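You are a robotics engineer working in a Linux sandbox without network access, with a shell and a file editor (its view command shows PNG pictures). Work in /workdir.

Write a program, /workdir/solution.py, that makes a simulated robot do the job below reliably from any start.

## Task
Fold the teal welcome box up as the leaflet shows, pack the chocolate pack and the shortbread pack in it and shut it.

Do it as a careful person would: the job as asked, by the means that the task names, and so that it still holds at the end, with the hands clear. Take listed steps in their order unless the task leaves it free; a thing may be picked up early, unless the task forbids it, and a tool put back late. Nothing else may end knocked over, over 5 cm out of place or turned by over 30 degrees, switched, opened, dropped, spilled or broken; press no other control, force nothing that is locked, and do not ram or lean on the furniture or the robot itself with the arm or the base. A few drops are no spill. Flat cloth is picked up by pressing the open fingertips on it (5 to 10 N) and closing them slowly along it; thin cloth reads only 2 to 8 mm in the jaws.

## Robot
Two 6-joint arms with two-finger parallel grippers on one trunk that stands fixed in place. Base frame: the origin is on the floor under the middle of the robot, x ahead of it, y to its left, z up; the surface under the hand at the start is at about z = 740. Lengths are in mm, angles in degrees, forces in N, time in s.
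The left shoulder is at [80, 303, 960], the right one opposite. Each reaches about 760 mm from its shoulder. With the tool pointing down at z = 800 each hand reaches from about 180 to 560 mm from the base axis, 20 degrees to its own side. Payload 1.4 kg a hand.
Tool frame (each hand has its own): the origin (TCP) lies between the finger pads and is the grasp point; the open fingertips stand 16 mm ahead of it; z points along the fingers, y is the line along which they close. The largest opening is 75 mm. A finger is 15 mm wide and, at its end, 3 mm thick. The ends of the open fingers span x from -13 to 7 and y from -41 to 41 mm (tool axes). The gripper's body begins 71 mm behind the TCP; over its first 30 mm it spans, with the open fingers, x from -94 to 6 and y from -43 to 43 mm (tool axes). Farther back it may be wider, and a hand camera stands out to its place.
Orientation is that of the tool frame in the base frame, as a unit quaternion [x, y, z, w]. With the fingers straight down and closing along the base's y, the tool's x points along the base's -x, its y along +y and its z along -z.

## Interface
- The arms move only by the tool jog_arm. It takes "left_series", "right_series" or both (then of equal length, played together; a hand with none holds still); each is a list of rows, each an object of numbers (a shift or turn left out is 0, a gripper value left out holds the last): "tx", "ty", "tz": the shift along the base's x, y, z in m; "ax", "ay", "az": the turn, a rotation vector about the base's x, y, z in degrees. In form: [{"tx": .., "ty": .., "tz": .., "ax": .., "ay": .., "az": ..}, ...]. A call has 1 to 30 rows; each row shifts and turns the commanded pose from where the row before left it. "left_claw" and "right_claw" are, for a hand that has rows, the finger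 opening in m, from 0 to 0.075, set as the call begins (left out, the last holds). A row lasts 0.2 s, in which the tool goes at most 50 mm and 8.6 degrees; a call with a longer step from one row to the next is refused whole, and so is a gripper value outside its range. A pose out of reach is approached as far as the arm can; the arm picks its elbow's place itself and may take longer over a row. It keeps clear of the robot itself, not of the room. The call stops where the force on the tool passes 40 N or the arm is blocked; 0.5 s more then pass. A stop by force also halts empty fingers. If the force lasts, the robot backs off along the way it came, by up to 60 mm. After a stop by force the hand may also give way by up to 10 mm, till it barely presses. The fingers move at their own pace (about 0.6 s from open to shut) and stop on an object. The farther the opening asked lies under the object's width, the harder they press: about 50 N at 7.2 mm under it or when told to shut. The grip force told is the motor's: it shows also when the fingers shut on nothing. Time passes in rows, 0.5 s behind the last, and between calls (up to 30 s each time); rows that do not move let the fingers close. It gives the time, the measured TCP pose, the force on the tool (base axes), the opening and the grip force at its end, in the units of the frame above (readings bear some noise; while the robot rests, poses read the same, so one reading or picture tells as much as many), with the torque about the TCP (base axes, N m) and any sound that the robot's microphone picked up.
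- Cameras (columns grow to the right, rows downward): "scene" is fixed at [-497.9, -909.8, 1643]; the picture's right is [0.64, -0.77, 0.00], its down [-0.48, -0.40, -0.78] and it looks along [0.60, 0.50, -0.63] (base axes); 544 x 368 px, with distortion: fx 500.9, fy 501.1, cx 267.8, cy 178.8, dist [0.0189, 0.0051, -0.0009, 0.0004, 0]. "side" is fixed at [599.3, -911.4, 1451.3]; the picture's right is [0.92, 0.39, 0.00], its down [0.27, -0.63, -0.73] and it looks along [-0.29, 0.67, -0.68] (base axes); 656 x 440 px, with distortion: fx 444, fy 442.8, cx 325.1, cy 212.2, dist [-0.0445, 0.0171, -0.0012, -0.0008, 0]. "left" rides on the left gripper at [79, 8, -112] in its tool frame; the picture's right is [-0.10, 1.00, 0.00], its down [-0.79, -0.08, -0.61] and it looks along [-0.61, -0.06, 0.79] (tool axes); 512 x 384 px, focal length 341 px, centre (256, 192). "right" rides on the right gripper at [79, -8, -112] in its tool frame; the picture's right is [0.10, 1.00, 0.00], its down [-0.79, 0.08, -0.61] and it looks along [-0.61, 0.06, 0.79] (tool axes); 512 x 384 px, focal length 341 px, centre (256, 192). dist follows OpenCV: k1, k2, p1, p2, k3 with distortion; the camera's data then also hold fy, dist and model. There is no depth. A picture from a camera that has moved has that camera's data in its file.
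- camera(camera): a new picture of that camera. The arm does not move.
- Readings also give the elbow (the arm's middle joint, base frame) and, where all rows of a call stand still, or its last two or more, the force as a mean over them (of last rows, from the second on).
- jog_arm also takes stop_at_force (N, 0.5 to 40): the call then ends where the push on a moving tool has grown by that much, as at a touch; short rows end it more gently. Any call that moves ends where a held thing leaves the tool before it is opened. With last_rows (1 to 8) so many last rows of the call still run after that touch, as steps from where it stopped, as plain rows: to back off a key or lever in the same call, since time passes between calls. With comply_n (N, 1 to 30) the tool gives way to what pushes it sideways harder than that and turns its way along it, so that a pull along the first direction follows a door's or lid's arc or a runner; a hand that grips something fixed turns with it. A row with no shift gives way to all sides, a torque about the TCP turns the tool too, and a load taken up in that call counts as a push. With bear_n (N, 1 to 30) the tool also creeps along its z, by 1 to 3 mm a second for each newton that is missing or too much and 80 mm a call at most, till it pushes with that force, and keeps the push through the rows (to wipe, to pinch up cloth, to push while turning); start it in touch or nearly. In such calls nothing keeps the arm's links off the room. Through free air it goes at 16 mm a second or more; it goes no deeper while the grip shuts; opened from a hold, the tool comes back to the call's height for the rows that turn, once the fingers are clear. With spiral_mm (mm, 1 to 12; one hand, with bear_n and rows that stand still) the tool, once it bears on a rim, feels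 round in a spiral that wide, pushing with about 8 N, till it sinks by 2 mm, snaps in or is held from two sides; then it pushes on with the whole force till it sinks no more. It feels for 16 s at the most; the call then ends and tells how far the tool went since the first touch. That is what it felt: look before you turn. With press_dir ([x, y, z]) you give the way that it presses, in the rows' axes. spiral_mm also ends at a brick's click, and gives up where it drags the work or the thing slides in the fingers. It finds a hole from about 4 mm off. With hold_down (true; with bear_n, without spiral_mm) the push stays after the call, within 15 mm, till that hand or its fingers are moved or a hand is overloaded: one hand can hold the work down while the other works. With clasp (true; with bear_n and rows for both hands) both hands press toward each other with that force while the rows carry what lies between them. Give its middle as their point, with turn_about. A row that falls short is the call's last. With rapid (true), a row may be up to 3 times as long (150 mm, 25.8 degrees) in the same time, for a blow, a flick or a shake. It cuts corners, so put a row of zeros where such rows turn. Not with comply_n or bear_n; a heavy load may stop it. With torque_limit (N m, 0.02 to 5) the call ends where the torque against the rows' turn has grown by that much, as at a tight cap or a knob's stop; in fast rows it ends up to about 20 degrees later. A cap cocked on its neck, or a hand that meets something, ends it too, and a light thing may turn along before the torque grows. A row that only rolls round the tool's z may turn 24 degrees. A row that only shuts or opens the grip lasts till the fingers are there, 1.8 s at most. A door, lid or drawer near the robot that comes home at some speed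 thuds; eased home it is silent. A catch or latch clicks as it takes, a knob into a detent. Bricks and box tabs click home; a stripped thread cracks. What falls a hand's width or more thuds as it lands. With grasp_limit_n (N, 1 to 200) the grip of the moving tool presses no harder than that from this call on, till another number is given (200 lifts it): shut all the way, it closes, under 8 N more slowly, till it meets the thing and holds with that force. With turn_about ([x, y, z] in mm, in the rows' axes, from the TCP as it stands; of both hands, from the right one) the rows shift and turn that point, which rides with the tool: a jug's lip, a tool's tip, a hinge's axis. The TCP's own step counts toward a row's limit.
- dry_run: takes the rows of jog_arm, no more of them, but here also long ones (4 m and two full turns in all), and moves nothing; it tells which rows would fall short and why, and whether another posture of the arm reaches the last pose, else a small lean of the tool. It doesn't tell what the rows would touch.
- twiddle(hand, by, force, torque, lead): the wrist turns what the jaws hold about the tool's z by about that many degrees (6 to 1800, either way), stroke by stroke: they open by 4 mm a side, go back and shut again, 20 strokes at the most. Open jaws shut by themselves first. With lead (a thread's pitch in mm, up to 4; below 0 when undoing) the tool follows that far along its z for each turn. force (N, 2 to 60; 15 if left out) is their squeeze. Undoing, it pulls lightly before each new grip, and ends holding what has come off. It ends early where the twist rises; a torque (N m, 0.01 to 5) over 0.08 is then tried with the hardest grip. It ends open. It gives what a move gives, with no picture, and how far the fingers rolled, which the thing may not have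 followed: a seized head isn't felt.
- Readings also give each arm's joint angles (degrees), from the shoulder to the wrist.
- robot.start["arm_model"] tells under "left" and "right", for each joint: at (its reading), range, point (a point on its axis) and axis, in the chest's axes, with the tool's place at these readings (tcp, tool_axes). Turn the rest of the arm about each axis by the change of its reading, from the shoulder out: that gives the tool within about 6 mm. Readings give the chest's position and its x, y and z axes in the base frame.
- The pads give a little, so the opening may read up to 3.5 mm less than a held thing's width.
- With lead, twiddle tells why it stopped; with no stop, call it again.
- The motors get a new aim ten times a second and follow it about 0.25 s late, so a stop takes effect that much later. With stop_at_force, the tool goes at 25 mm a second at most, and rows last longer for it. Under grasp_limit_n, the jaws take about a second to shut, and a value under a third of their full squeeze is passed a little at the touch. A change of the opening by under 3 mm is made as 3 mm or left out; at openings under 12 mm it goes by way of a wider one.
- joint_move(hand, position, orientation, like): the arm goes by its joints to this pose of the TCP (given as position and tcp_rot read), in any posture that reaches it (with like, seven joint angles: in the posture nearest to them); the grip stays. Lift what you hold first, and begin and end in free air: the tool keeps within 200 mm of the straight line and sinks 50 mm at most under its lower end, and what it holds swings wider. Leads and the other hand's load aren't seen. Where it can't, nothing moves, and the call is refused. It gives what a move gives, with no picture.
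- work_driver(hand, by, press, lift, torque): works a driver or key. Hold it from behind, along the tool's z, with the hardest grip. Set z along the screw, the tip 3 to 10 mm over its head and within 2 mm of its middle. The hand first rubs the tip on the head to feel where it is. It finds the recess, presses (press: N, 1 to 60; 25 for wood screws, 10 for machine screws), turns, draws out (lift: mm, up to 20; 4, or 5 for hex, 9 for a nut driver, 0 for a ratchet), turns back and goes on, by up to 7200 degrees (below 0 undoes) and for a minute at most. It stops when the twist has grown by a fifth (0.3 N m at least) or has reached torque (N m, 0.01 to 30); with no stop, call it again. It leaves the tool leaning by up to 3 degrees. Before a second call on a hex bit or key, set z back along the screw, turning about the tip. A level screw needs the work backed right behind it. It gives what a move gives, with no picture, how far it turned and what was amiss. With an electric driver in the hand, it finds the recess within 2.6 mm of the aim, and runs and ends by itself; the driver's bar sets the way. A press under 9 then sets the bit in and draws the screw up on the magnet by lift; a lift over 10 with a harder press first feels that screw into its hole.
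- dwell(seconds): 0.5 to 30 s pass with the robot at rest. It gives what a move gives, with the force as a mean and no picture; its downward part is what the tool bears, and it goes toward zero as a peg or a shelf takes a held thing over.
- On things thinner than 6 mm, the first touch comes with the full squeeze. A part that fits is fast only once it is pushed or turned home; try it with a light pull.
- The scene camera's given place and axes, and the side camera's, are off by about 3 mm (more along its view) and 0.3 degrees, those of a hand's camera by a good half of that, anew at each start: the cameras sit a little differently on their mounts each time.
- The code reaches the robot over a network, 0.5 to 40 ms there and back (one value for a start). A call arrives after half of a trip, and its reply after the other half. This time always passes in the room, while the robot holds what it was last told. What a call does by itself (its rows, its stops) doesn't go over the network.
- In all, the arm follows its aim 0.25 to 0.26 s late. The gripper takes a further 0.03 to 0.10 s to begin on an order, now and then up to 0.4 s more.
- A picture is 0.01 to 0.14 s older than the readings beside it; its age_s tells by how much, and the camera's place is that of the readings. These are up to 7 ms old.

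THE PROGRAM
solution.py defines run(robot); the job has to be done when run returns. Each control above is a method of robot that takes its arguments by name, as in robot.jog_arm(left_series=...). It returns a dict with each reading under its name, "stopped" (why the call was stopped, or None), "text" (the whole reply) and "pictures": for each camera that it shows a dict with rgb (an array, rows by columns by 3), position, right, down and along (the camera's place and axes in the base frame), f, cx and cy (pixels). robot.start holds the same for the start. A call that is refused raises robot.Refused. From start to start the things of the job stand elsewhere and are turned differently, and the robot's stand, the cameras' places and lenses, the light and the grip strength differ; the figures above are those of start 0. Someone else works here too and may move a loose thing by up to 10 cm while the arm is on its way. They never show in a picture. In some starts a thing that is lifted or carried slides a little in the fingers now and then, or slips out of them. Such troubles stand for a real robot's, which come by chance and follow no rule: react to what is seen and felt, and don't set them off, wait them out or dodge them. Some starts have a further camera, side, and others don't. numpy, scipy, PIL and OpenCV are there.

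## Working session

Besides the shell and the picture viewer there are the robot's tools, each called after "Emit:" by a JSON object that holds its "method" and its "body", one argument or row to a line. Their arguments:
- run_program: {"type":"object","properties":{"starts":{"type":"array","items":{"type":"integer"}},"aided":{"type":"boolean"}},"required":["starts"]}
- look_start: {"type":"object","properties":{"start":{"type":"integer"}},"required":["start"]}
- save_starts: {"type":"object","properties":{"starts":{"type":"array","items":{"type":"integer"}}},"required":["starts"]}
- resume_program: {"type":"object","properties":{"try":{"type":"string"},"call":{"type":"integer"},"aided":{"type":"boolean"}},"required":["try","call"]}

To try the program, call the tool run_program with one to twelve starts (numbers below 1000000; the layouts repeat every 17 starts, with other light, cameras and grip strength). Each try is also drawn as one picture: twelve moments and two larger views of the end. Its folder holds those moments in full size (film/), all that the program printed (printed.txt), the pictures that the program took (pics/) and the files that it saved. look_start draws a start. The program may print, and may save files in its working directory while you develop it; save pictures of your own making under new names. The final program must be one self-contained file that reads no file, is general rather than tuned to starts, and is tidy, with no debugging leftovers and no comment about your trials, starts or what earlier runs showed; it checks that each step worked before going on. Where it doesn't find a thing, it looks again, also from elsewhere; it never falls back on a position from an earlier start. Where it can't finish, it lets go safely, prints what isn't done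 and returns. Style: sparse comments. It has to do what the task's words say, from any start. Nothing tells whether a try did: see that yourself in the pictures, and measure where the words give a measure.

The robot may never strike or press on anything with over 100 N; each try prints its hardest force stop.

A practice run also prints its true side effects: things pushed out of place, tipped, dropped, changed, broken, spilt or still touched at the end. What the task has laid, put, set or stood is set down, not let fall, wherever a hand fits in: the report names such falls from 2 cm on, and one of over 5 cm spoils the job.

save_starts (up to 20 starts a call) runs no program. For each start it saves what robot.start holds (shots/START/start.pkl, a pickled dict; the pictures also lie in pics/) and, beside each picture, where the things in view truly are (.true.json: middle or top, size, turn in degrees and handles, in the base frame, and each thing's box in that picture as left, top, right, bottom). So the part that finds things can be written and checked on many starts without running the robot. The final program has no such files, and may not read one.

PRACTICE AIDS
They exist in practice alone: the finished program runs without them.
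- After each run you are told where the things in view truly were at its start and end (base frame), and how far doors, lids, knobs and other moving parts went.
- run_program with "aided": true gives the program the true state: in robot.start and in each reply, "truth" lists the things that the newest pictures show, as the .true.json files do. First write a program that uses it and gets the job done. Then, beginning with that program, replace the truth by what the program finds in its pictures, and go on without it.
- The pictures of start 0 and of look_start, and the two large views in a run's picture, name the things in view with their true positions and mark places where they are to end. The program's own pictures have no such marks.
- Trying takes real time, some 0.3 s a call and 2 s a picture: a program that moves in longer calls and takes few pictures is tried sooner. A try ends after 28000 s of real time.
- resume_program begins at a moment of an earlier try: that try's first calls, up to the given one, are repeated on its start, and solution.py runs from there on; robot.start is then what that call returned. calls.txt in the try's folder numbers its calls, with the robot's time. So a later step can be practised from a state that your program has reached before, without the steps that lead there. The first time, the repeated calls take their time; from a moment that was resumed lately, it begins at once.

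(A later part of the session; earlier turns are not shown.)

View /workdir/runs/102_start8501/film.png

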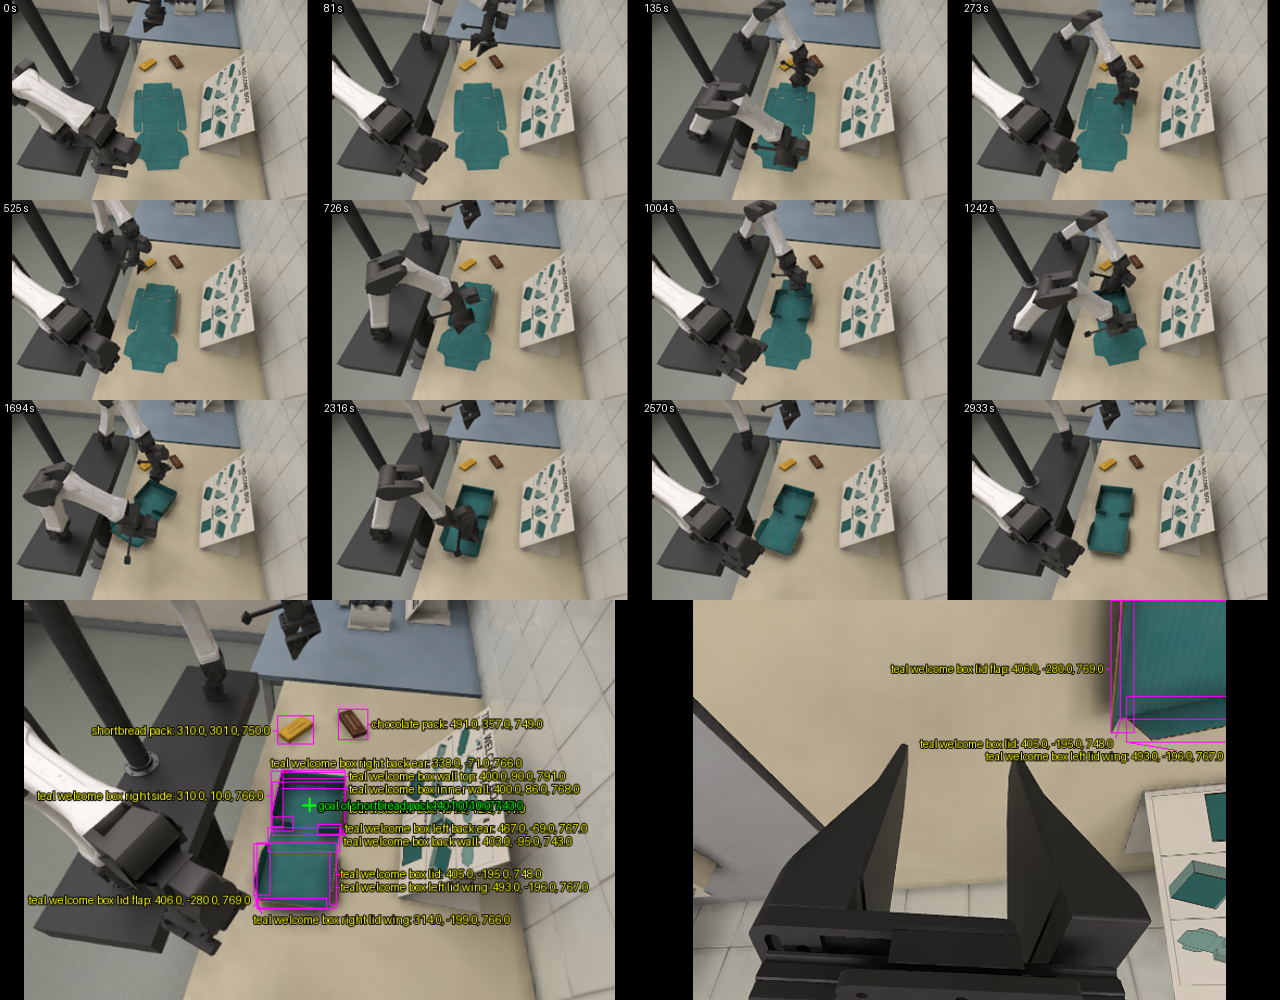

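View /workdir/runs/102_start8515/film.png

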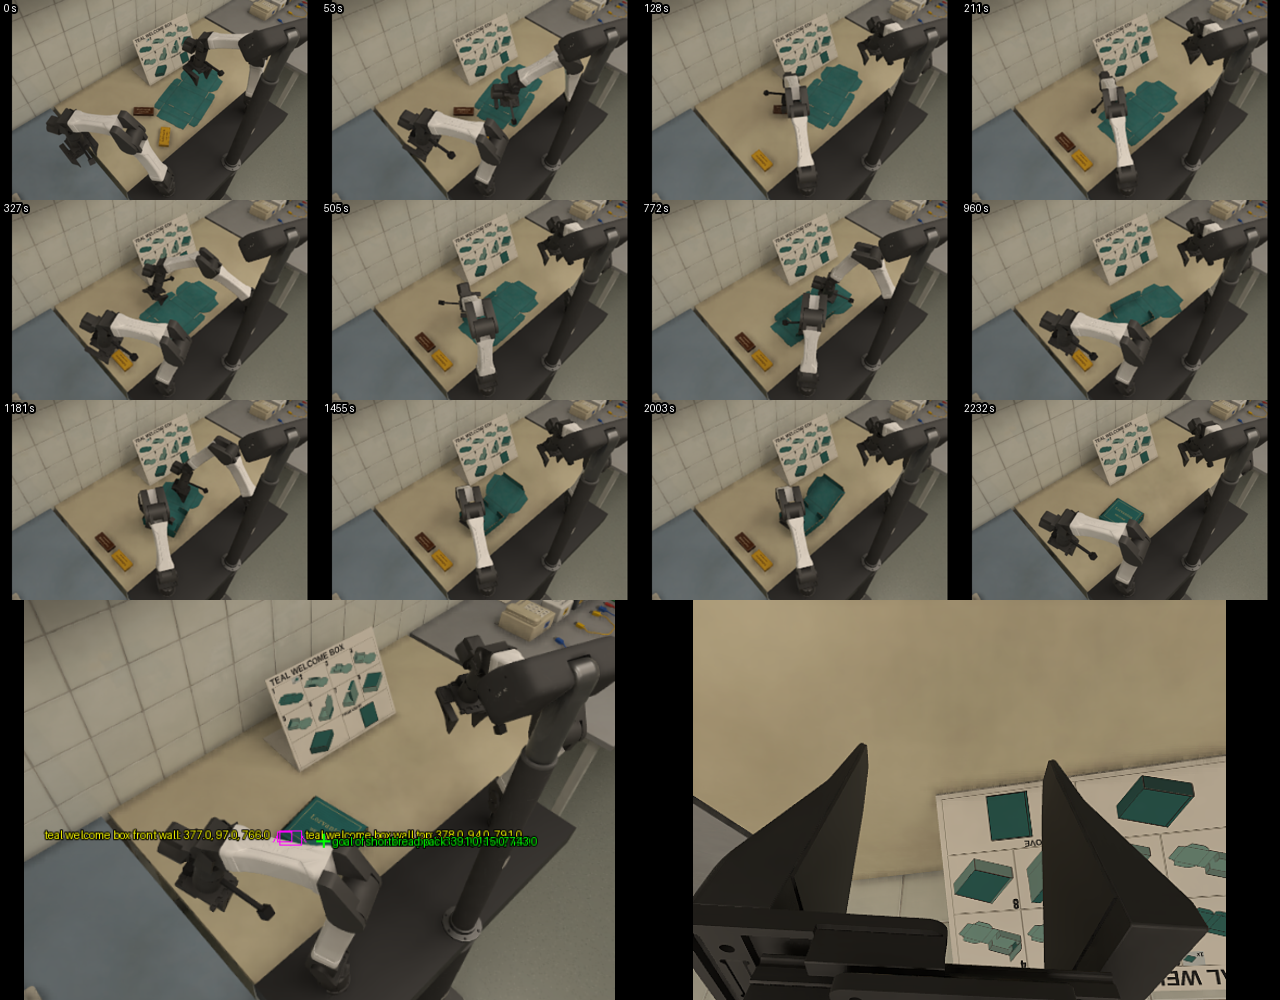

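```bash
cd /workdir/dev; cat lid.py; cat main.py
```

```text
from front import *

LID = carried_by('back')


class Lay:
    """Shut fingertips that push the open lid down onto the table."""
    hand = 'right'

    def __init__(self, cell, turn, lean):
        self.state, ahead = cell.belief.state, cell.belief.place[2] / RAD + 180
        self.angles = {name: cell.belief.angle(name) for name in ('back', 'lid')}
        self.R = leaning(ahead + turn, lean, ahead + 180)
        self.cost = abs(lean - 10) / 100 + abs(turn) / 300

    def pose(self, share, gap=0.0, force=0.0):
        R, t = panel_frame(shaped(self.state, {name: share * angle for name, angle in self.angles.items()}), 'lid')
        return R @ [0, 205, HALF + gap] + t - self.R @ lowest_corner(self.R, (-3, 3)), self.R, -force * UP

    def outline(self, shared=False):
        return [(*self.pose(*stage)[:2], 0, 0 * UP) for stage in ((1, 35), (0, 0), (0, 80))]


class Lid(Front):
    def swing(self):
        """The lid's angle from the table behind the box."""
        return self.belief.angle('back') + self.belief.angle('lid')

    def steadying(self):
        return self.choose([Prop(self, flip, lean, shift) for flip in (1, -1) for lean in range(-45, 46, 15) for shift in (-30, 0, 30)], FRONT)

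    def review_lid(self, hand):
        """See how far the lid stands open."""
        self.belief.loosen(6, 2, 3)
        self.review(hand, ['back', 'lid', 'flap'], [(52, 50, 58), (52, 50, 30), (48, 25, 60), (18, 42, 45), (14, 20, 58), (36, 0, 60), (3, 0, 60),
                                                    (90, 62, 58), (90, 76, 96), (90, 89, 90)])
        if self.swing() > 160:
            for name, angle, spread in (('lid', self.swing() - 89, 4), ('back', 89, 1.5), ('flap', 90, 6)):
                self.belief.expect(name, angle, spread)
        for name in ('back', 'lid', 'flap') if self.swing() < 160 else ('lid',):
            self.check(hand, name, 8)

    def raise_back(self):
        """Roll the tray over its back edge, so that the table folds the back wall up against it."""
        grip, _ = self.plan('roll the tray over', lambda: [
            Grip(self, 'front', 'right', flip, lean, shift, 22, [({}, 0, 0), ({'roll': high}, 0, 0), ({'roll': 0, 'back': sets_to(high)}, 0, 0)],
                 abs(lean) / 200 + abs(shift) / 500 - high / 40)
            for flip in (1, -1) for lean in range(-45, 46, 15) for shift in (0, -25, 25) for high in (60, 70, 80, 88)], FRONT)
        hand, (p, R) = grip.hand, grip.pose(grip.states[0])
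        if self.seize(grip):
            self.follow({hand: [(*grip.pose(state), -5 * UP) for state in grip.steps(1, 1.5)]}, point=(self.spot(0, 81.5) - p) @ R)
            self.note('roll', hand, np.degrees(rotvec(self.arms[hand].pose()[1] @ R.T)))
            self.wait(9)
            self.follow({hand: [grip.pose(state) for state in grip.steps(2)]})
            self.squeezes += 2
            self.belief.assume(grip.states[-1])
            self.belief.expect('lid', self.belief.angle('lid'), 3)
        self.release(grip, grip.states[0])
        return self.check(hand, 'back')

    def lift_lid(self):
        """Carry the back wall upright by the lid's flap, and fold the flap in if it is not yet."""
        def grips():
            rest = self.belief.angle('flap')
            ends = [[({'back': back, 'flap': high}, 0, 8), ({'back': 40, 'flap': sets_to(high) + 3}, 0, 0)] for back, high in ((35, 110), (25, 110), (25, 95))]
            return [Scoop(self, 'flap', rest, 'right', flip, lean, shift,
                          [({'flap': low}, 0, 0), ({'back': 50, 'flap': flat}, 0, 0), ({'back': top}, 0, 8), ({'back': 50}, 0, 0)] + end,
                          abs(lean) / 200 + (low - 2 * top - sum(end[0][0].values())) / 60 + abs(shift) / 1000 - flat / 300)
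                    for flip in (1, -1) for lean in range(-45, 46, 15) for shift in (0, -25, 25) for flat in {0, min(round(rest), 20)}
                    for low in (max(rest, 20), max(rest + 12, 40)) for top in (90, 80) for end in ends]
        self.review_lid(self.work('take hold of the flap', grips, ['flap'] if self.swing() > 12 else LID[::-1], self.steadying))

    def fold_wing(self, name):
        hand = self.work(f'turn the {name}', lambda: [
            Scoop(self, name, self.belief.angle(name), 'right', flip, lean, shift,
                  [({name: low}, 0, 0), ({name: high}, 0, 9), ({name: sets_to(high) + 4}, 0, 0)], abs(lean) / 200 + (low - high) / 60 + abs(shift - 222) / 200)
            for flip in (1, -1) for low in (50, 60) for high in (98, 110, 125) for lean in range(-75, 76, 15) for shift in (222, 245)],
            [name], self.steadying)
        self.check(hand, 'back')
        return self.check(hand, name)

    def lay_lid(self):
        """Lay the lid back on the table, where its wings can be creased hard."""
        lay, hold = self.plan('lay the lid down', lambda: [Lay(self, turn, lean) for turn in (-45, 0, 45) for lean in (0, 10, 20, 30)],
                              LID, self.steadying)
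        self.travel(lay.hand, *lay.pose(1, 35)[:2], 0)
        self.follow({lay.hand: [lay.pose(1, 10)] + [lay.pose(share) for share in np.linspace(1, 0, 12)] + [lay.pose(0, 0, 4)]})
        self.wait(10)
        self.follow({lay.hand: [lay.pose(0, gap) for gap in (0, 10, 30, 60, 80)]})
        self.unhold(hold)
        self.belief.expect('lid', 0, 2)
        self.belief.expect('back', 0, 3)
        return self.check(lay.hand, 'back')
from packs import *

# ---------------------------------------------------------------- the job

EARS = ['front ear+', 'front ear-', 'back ear+', 'back ear-']


class Job(Packer):
    def sight_leaflet(self, views):
        """Take the best sight of the leaflet as its place, and tell whether that is known."""
        place, match = max(map(find_leaflet, views), key=lambda found: found[1])
        self.note('leaflet', None, place, round(match, 2))
        if match > 0.35:
            self.fixtures = surface(leaflet_corners(place), 12)
        return self.fixtures is not NOTHING

    def find_work(self):
        """Find the leaflet and the blank in the scene, or else with all the cameras, and calibrate both arms on the blank."""
        start = self.robot.start['pictures']
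        scenes = [self.belief.view('scene', start['scene'])]
        for tries in range(4):
            self.belief, others = Belief(self.arms, self.packs), []
            for hand, sign in SIGN.items():
                if tries:
                    self.travel(hand, np.array([290, (440 - 90 * tries) * sign, 1050]), leaning(0, 10, 180 - 25 * sign), 75)
                    others.append(self.belief.view(hand, self.picture(hand)))
                else:
                    self.park(hand)
            scenes = [scenes[0], self.belief.view('scene', self.picture('scene'))]
            if tries and 'side' in start:
                others.append(self.belief.view('side', self.picture('side')))
            self.belief.place[:], share = find_blank(scenes + others)
            self.note('found', None, self.belief.place, round(share, 2))
            if self.sight_leaflet(scenes + others) and share > 0.45 and all(self.calibrate(hand) for hand in SIGN):
                break
        else:
            raise Trouble('the blank or the leaflet is not to be seen')
        self.look('scene')
        for view in scenes:
            view.C, view.R = self.belief.camera('scene', start['scene'], self.belief.x[Belief.SLOT['scene']])
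        self.sight_leaflet(scenes)

    def explore(self):
        """Find the things on the table, and its rim."""
        self.find_work()
        views = [self.peer('right', (300, -120), 340, OVERVIEW)]
        self.park('right')
        views += [self.peer('left', at, 340, OVERVIEW) for at in ((290, 130), (400, 400), (560, 130))]
        views = [view for view in views if view]
        self.rim = find_rim(views)
        if self.rim is None:
            raise Trouble('the table is not to be seen')
        self.note('rim', None, self.rim)
        for name in PACKS:
            if self.sight_pack(name, views) < 0.8:
                self.spot_pack(name)

    def calibrate(self, hand):
        self.park(OTHER[hand])
        seen = 0
        for tries in range(12):
            seen += self.survey(hand) > SURE
            if seen == 6:
                return True
            if tries > seen + 1:
                self.belief.loosen(8, 3)
                self.look('scene')
        return False

    def keeps(self, name, least, slack):
        """Whether a crease has taken enough of a set; once it has, some springing back is let pass."""
        if self.belief.angle(name) >= least:
            self.creased.add(name)
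        return self.belief.angle(name) >= least - slack * (name in self.creased)

    def next_step(self):
        """What the box needs next: where it should stand for that, the work, and the panel that is worked on."""
        angle = self.belief.angle
        if not self.locked():
            if self.bend() > 160 or angle('front') > 25 and self.bend() > 45:
                return (385, 0, 200), self.roll_front, 'front'
            for name, x in (('side-', 368), ('side+', 428)):
                if not self.keeps(name, 74, 14):
                    return (x, -30, 180), lambda: self.crease(name, 140, 32), name
            for name in EARS:
                if not self.keeps(name, 72 if 'front' in name else 80, 10):
                    return (395, -20, 180), lambda: self.fold_ear(name), name
            if self.bend() < 22:
                return (395, -20, 180), lambda: self.pry('top', self.bend()), 'top'
            return (395, -20, 180), self.raise_front, 'front'
        if self.swing() > 162:
            return (None, self.press_lid, 'back') if self.swing() < 175 else None
        if self.squeezes > 3:
            return None, self.seat_front, 'front'
        if angle('lid') > 22:
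            # With a set in the lid's crease the wings would catch on the back ears.
            return (400, 10, 190), self.reopen if self.swing() > 72 else self.lay_lid, 'back'
        if angle('flap') < 44:
            if self.swing() > 12 or angle('flap') > 30:
                return (400, 10, 180), self.lift_lid, 'back'
            return (None, self.seat_front, 'front') if self.squeezes else ((400, 10, 180), self.raise_back, 'back')
        for name, place in (('wing+', (420, 20, 187)), ('wing-', (400, 30, 162))):
            if angle(name) < 48:
                return (place, lambda: self.fold_wing(name), name) if self.swing() > 15 else (None, self.lift_lid, 'back')
        for name in ('wing-', 'wing+'):
            if not self.keeps(name, 84, 5):
                return ((400, 10, 175), lambda: self.press_over(name, 150, 34), name) if self.swing() < 9 else (None, self.lay_lid, 'back')
        if self.swing() < 25:
            return (400, 10, 180), self.lift_lid, 'back'
        if self.squeezes:
            return None, self.seat_front, 'front'
        for name in sorted(PACKS, key=lambda name: name in self.loose()):
            if not self.stowed(name):
                return (400, 10, 180), lambda: self.stow(name), None
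        return (400, 10, 190), self.close, 'back'

    def back_off(self, hand, rise):
        """Let go, and draw the fingers back along themselves, or else as nearly so as there is room."""
        arm, space = self.arms[hand], self.space(hand)
        if arm.width > 0.8:
            self.grip(hand, arm.width + 28)
        p, R = arm.pose()
        least = min(space.gaps(arm.q, arm.width)[1] - 3, 15)
        for back, up in ((90, rise), (60, rise + 20), (35, rise + 45), (0, 60), (20, 20)):
            q, margin = arm.solve(p - back * R[:, 2] + up * UP, R)
            if margin > 0.03 and space.gaps(q, arm.width)[1] > least:
                return self.go(hand, p - back * R[:, 2] + up * UP, R, 10)

    def withdraw(self):
        """Take the hands clear, that one last which holds the box down."""
        for hand in sorted(SIGN, key=lambda hand: hand == self.holder):
            arm = self.arms[hand]
            for tries in range(4):
                try:
                    self.sync(arm)
                    if tries or self.space(hand).gaps(arm.q, arm.width)[0] < 60:
                        self.back_off(hand, 40 * bool(tries))
                    self.park(hand)
                    break
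                except (Trouble, self.robot.Refused) as trouble:
                    print('trouble in withdrawing:', trouble)
                    self.note('withdraw', None, trouble)

    def recover(self, name):
        self.withdraw()
        self.belief.loosen(10, 4, 4)
        if name == 'front' or self.locked() and self.swing() < 160:
            self.review_front('left')
        if name == 'back':
            self.review_lid('right')
        elif name and name != 'front':
            self.check('left' if name in FRONT + EARS[:2] else 'right', name, 20)
        else:
            self.locate('left')

    def prepare(self):
        for _ in range(3):
            try:
                return self.explore()
            except (Trouble, self.robot.Refused) as trouble:
                print('trouble:', trouble)
                self.note('TROUBLE', None, trouble)
                self.withdraw()
        raise Trouble('the things on the table were not all found')

    def finish(self):
        """Do what the box needs next till it is shut. After a trouble, see anew how the panel stands that was worked on."""
        troubles, unsure, panel = 0, False, None
        for _ in range(90):
            try:
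                if unsure:
                    self.recover(panel)
                unsure, panel = True, None
                if not self.locked():
                    self.clear_table()
                step = self.next_step()
                if step is None:
                    return
                self.repeats(step[2])
                if step[0]:
                    self.bring(*step[0])
                _, work, panel = step
                work()
                unsure = False
                save(self, self.robot.n)
            except (Trouble, self.robot.Refused) as trouble:
                print('trouble:', trouble)
                self.note('TROUBLE', None, trouble)
                troubles += 1
                if troubles > 14:
                    raise
        raise Trouble('the work takes too many steps')

    def undone(self):
        """What is left of the job."""
        left = ['folding the box'] * (not self.locked() or not {'wing+', 'wing-'} <= self.creased)
        left += [f'packing the {name} pack' for name in PACKS if name not in self.packs or not self.stowed(name)]
        return ', '.join(left + ['shutting the box'])


def run(robot):
    job = Job(robot)
    try:
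        job.prepare()
        job.finish()
        print('The box is folded, packed and shut.')
    except Exception as error:
        print(f'Not done: {job.undone()} ({error}).')
    job.withdraw()
```

```bash
cd /workdir/dev; cat job.py
```

```text
from plan import *


class Cell(Rig):
    """The robot with what it knows of the table."""

    def __init__(self, robot):
        super().__init__(robot)
        self.packs, self.fixtures, self.rim, self.holder = {}, NOTHING, None, None
        self.squeezes = self.pressings = 0
        self.belief, self.creased = Belief(self.arms, self.packs), set()
        self.random = np.random.default_rng(0)

    def spot(self, x, y, z=0.0):
        """A point of the box's frame (z over the table) in the room."""
        place = self.belief.place
        return rz(place[2]) @ [x, y, z] + [place[0], place[1], TABLE]

    def way(self, x, y, z=0.0):
        return rz(self.belief.place[2]) @ [x, y, z]

    def in_box(self, p):
        return (p - self.spot(0, 0)) @ rz(self.belief.place[2])

    def space(self, hand, skip=None, postures=None):
        """The room for a hand. Work on the panels in skip leaves these out, and lets the fingertips brush what they hang on."""
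        frames = [panel_frame(self.belief.state, name) for name in NAMES]
        clouds = {name: cloud @ R.T + t for name, cloud, (R, t) in zip(NAMES, PANEL_CLOUDS, frames)}
        brushed = clouds.pop(PANELS[skip[0]][0], NOTHING) if skip else NOTHING
        things = np.vstack([cloud for name, cloud in clouds.items() if name not in (skip or ())] +
                           [surface(pack.corners(), 6) for pack in self.packs.values()] + [NOTHING])
        other = self.arms[OTHER[hand]]
        return Space(self.arms[hand], other, postures or [(other.q, other.width)],
                     things if skip is None else things[things[:, 2] > TABLE + 8], brushed, self.fixtures)

    def beside(self, move):
        """The room for the other hand during a move."""
        arm = self.arms[move.hand]
        return self.space(OTHER[move.hand], (), [(arm.solve(*pose[:2])[0], pose[2]) for pose in move.outline(True)])

    def choose(self, moves, skip):
        """The moves that fit while the other hand is parked, best first. A move has a hand, an outline of poses and a cost."""
        spaces = {hand: self.space(hand, skip, [(ik(OTHER[hand], *HOME[OTHER[hand]])[0], 75)]) for hand in SIGN}
        for move in moves:
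            move.fit = spaces[move.hand].rate(move.outline())
        return sorted((move for move in moves if move.fit > 0), key=lambda move: move.cost - move.fit)

    def route(self, hand, goal, width, space=None, room=25.0):
        """Joint rows from here to the goal angles that keep clear of everything, or None."""
        arm, space = self.arms[hand], space or self.space(hand)
        start = arm.aim if arm.synced else arm.q
        first_width = max(width, arm.width)
        ends = np.array([space.gaps(start, first_width), space.gaps(goal, width)])

        def raised(q, by):
            p, R = fk(hand, q)
            inward = unit([60 - p[0], 300 * SIGN[hand] - p[1], 0])
            for lean, back in ((0, 0), (10, 0), (20, 0), (20, 40), (30, 80)):
                up, margin = ik(hand, p + by * UP + back * inward, rot(np.cross(UP, inward) * lean * RAD) @ R)
                if margin > 0.05:
                    return up
            return q

        def clear(rows, slack):
            tips = np.array([fk(hand, q)[0] for q in [start] + rows])
            gone = np.cumsum(np.linalg.norm(np.diff(tips, axis=0), axis=1))
            for q, s in zip(rows, gone):
                need = np.minimum(room, (ends + 0.25 * np.maximum([[s - slack], [gone[-1] - s - slack]], 0)).min(0) - 3)
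                if (np.array(space.gaps(q, first_width if s < 120 else width)) < need).any():
                    return False
            return True
        home = ik(hand, *HOME[hand])[0]
        detours = [(0, 0, []), (0, 60, []), (60, 0, []), (60, 60, []), (120, 120, []), (200, 200, []),
                   (60, 60, [home]), (140, 140, [home]), (220, 220, [home])]
        for slack, (first, last, via) in [(0, detour) for detour in detours] + [(70, detour) for detour in detours[3:]]:
            stops = [start] + ([raised(start, first)] if first else []) + via + ([raised(goal, last)] if last else []) + [goal]
            if clear([q for a, b in zip(stops, stops[1:]) for q in joint_line(hand, a, b, 20, 5)], slack):
                return [q for a, b in zip(stops, stops[1:]) for q in joint_line(hand, a, b)]
        return None

    def travel(self, hand, p, R, width=None, room=25.0):
        arm = self.arms[hand]
        if not arm.synced:
            self.sync(arm)
        goal, margin = arm.solve(p, R)
        rows = self.route(hand, goal, arm.width if width is None else width, room=room) if margin > 0.02 else None
        if rows is None:
            raise Trouble(f'the {hand} hand has no free way to {np.round(p)}')
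        self.run_rows(hand, rows, width)

    def run_rows(self, hand, rows, width=None):
        arm = self.arms[hand]
        rows = rows[:-1] + [rows[-1] + 0.3 * (([arm.aim] + rows)[-2] - rows[-1]), rows[-1]]
        moved = rows[-1] - ([arm.aim] * 3 + rows)[-4]
        if self.play({hand: [arm.command(q) for q in rows]}, None if width is None else {hand: width}):
            arm.learn(moved * (moved * arm.push > 0) * (np.abs(arm.push) == 1))

    def picture(self, name):
        return self.robot.camera(camera=name)['pictures'][name]

    def look(self, name, *sweep):
        return self.belief.update(name, self.picture(name), *sweep)

    def worth(self, hand, q):
        """How much a picture from these joint angles would tell."""
        belief, arm = self.belief, self.arms[hand]
        blank = dict(rgb=np.zeros((384, 512, 3), np.uint8), f=340.6, cx=256, cy=192)
        kept, arm.q = arm.q, q
        view = belief.view(hand, blank)
        A = belief.sensitivity(hand, blank)
        arm.q = kept
        uv, _, J, _ = visible_edges(view, belief.place, belief.angles)
        J = J[view.inside(uv, 100, 15)]
        H = J.T @ J
        noise = np.diag(np.r_[np.full(3, 0.6), np.full(3, 0.12 * RAD), np.zeros(len(H) - 6)] ** 2)
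        H = H @ np.linalg.inv(np.eye(len(H)) + noise @ H)
        return np.linalg.slogdet(np.eye(len(H)) + A @ belief.P @ A.T @ H)[1] * min(1, len(J) / 60)

    def vantage(self, hand, centre, spread, distances, worth, sight=(-0.42, 0, 0.9), tries=24):
        """Take the hand's camera to the best of some places from which it sees a point."""
        arm, space = self.arms[hand], self.space(hand)
        if not arm.synced:
            self.sync(arm)
        unsure = np.sqrt(np.trace(self.belief.P[self.belief.SLOT[hand], self.belief.SLOT[hand]][3:6, 3:6])) > 4 * RAD
        options = []
        for _ in range(800):
            aim = centre + np.r_[self.random.uniform(-spread, spread, 2), 0]
            ahead = bearing(hand, aim)
            R = leaning(ahead + self.random.uniform(-90, 90), self.random.uniform(-10, 40), ahead + 180 + self.random.uniform(-95, 95))
            way = R @ unit(sight)
            p = aim - way * self.random.uniform(*distances) - R @ arm.mount[0]
            q, margin = ik(hand, p, R)
            if margin > 0.15 and way[2] < -0.5 and abs(p[1]) < 540 and min(space.gaps(q, 75)) > (60 if unsure else 35):
                options.append((worth(q, way) - 0.7 * np.abs(q - arm.q).max(), len(options), q))
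                if len(options) == tries:
                    break
        for _, _, q in sorted(options, reverse=True)[:6]:
            rows = self.route(hand, q, 75, space, 45 if unsure else 25)
            if rows:
                self.run_rows(hand, rows, 75)
                return True
        return False

    def survey(self, hand, at=None, spread=110.0, sweep=()):
        """Look at the box from where the hand's camera learns most about it; give the share of its edges that was found."""
        return (self.vantage(hand, self.spot(0, 30) if at is None else at, spread, (210, 360), lambda q, way: self.worth(hand, q))
                and self.look(hand, *sweep))

    def peer(self, hand, at, distance, sight=(-0.42, 0, 0.9)):
        """A steep view of a point on the table, or None."""
        if self.vantage(hand, np.r_[at[:2], TABLE], 8, (distance, distance + 70), lambda q, way: -20 * way[2], sight):
            return self.belief.view(hand, self.picture(hand))
        return None

    def locate(self, hand):
        for tries in range(7):
            self.belief.loosen(5, 2, 2 * tries)
            if self.survey(hand) > max(0.86 - 0.05 * tries, SURE):
                return
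            if tries in (3, 5):
                self.look('scene')
        raise Trouble('the box is not to be seen where it was')

    def check(self, hand, name, spread=10.0):
        """See where a crease has come to rest."""
        self.belief.expect(name, self.belief.angle(name), spread)
        self.belief.loosen(6, 2)
        k, scores = NAMES.index(name), np.zeros(len(SWEEP))
        for tries in range(5):
            R, t = (part[k] for part in panel_frames(self.belief.place, self.belief.angles))
            seen = self.survey(hand, (R @ OUTLINES[k].mean(0) + t) * [1, 1, 0] + TABLE * UP, 45 + 15 * tries, (name, scores)) > SURE
            lead = scores.max() - scores[np.abs(SWEEP - SWEEP[scores.argmax()]) > 12].max()
            if seen and lead > 16 - 4 * tries and self.belief.doubt(name) < 2 + tries:
                return self.belief.angle(name)
            self.belief.expect(name, self.belief.angle(name), spread)
            if not seen:
                self.belief.loosen(creases=6)
        raise Trouble(f'the {name} is not to be seen')

    def review(self, hand, names, shapes):
        """See which of some sets of angles these creases are nearest to; the first one takes the most room."""
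        belief, rows = self.belief, [CREASES.index(name) for name in names]
        states, merits = [shaped(belief.state, dict(zip(names, shape))) for shape in shapes], np.zeros(len(shapes))
        R, t = panel_frame(states[0], names[0])
        found = np.array(shapes, float)
        for _ in range(3):
            belief.assume(states[0])
            if self.vantage(hand, R @ OUTLINES[NAMES.index(names[0])].mean(0) + t, 50, (270, 380), lambda q, way: self.worth(hand, q)):
                picture = self.picture(hand)
                for k, shape in enumerate(shapes):
                    for name, angle in zip(names, shape):
                        belief.expect(name, angle, 7)
                    fit = belief.match(hand, picture, np.zeros(len(NAMES), bool))[1]
                    merits[k] += fit.merit
                    if fit.share > SURE:
                        found[k] = shape + fit.y[9:][rows] / RAD
                self.note('review', None, merits, found[merits.argmax()])
            if np.diff(np.sort(merits))[-1] > 80:
                break
        for name, angle in zip(names, found[merits.argmax()]):
            belief.expect(name, angle, 8)

    def park(self, hand):
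        if np.linalg.norm(self.arms[hand].pose()[0] - HOME[hand][0]) > 40:
            self.travel(hand, *HOME[hand])


def bearing(hand, p):
    return np.degrees(np.arctan2(p[1] - 300 * SIGN[hand], p[0] - 60))


OTHER = {'left': 'right', 'right': 'left'}
HOME = {h: (np.array([290, 400 * s, 990.0]), leaning(20 * s, 15, 180 + 20 * s)) for h, s in SIGN.items()}
```

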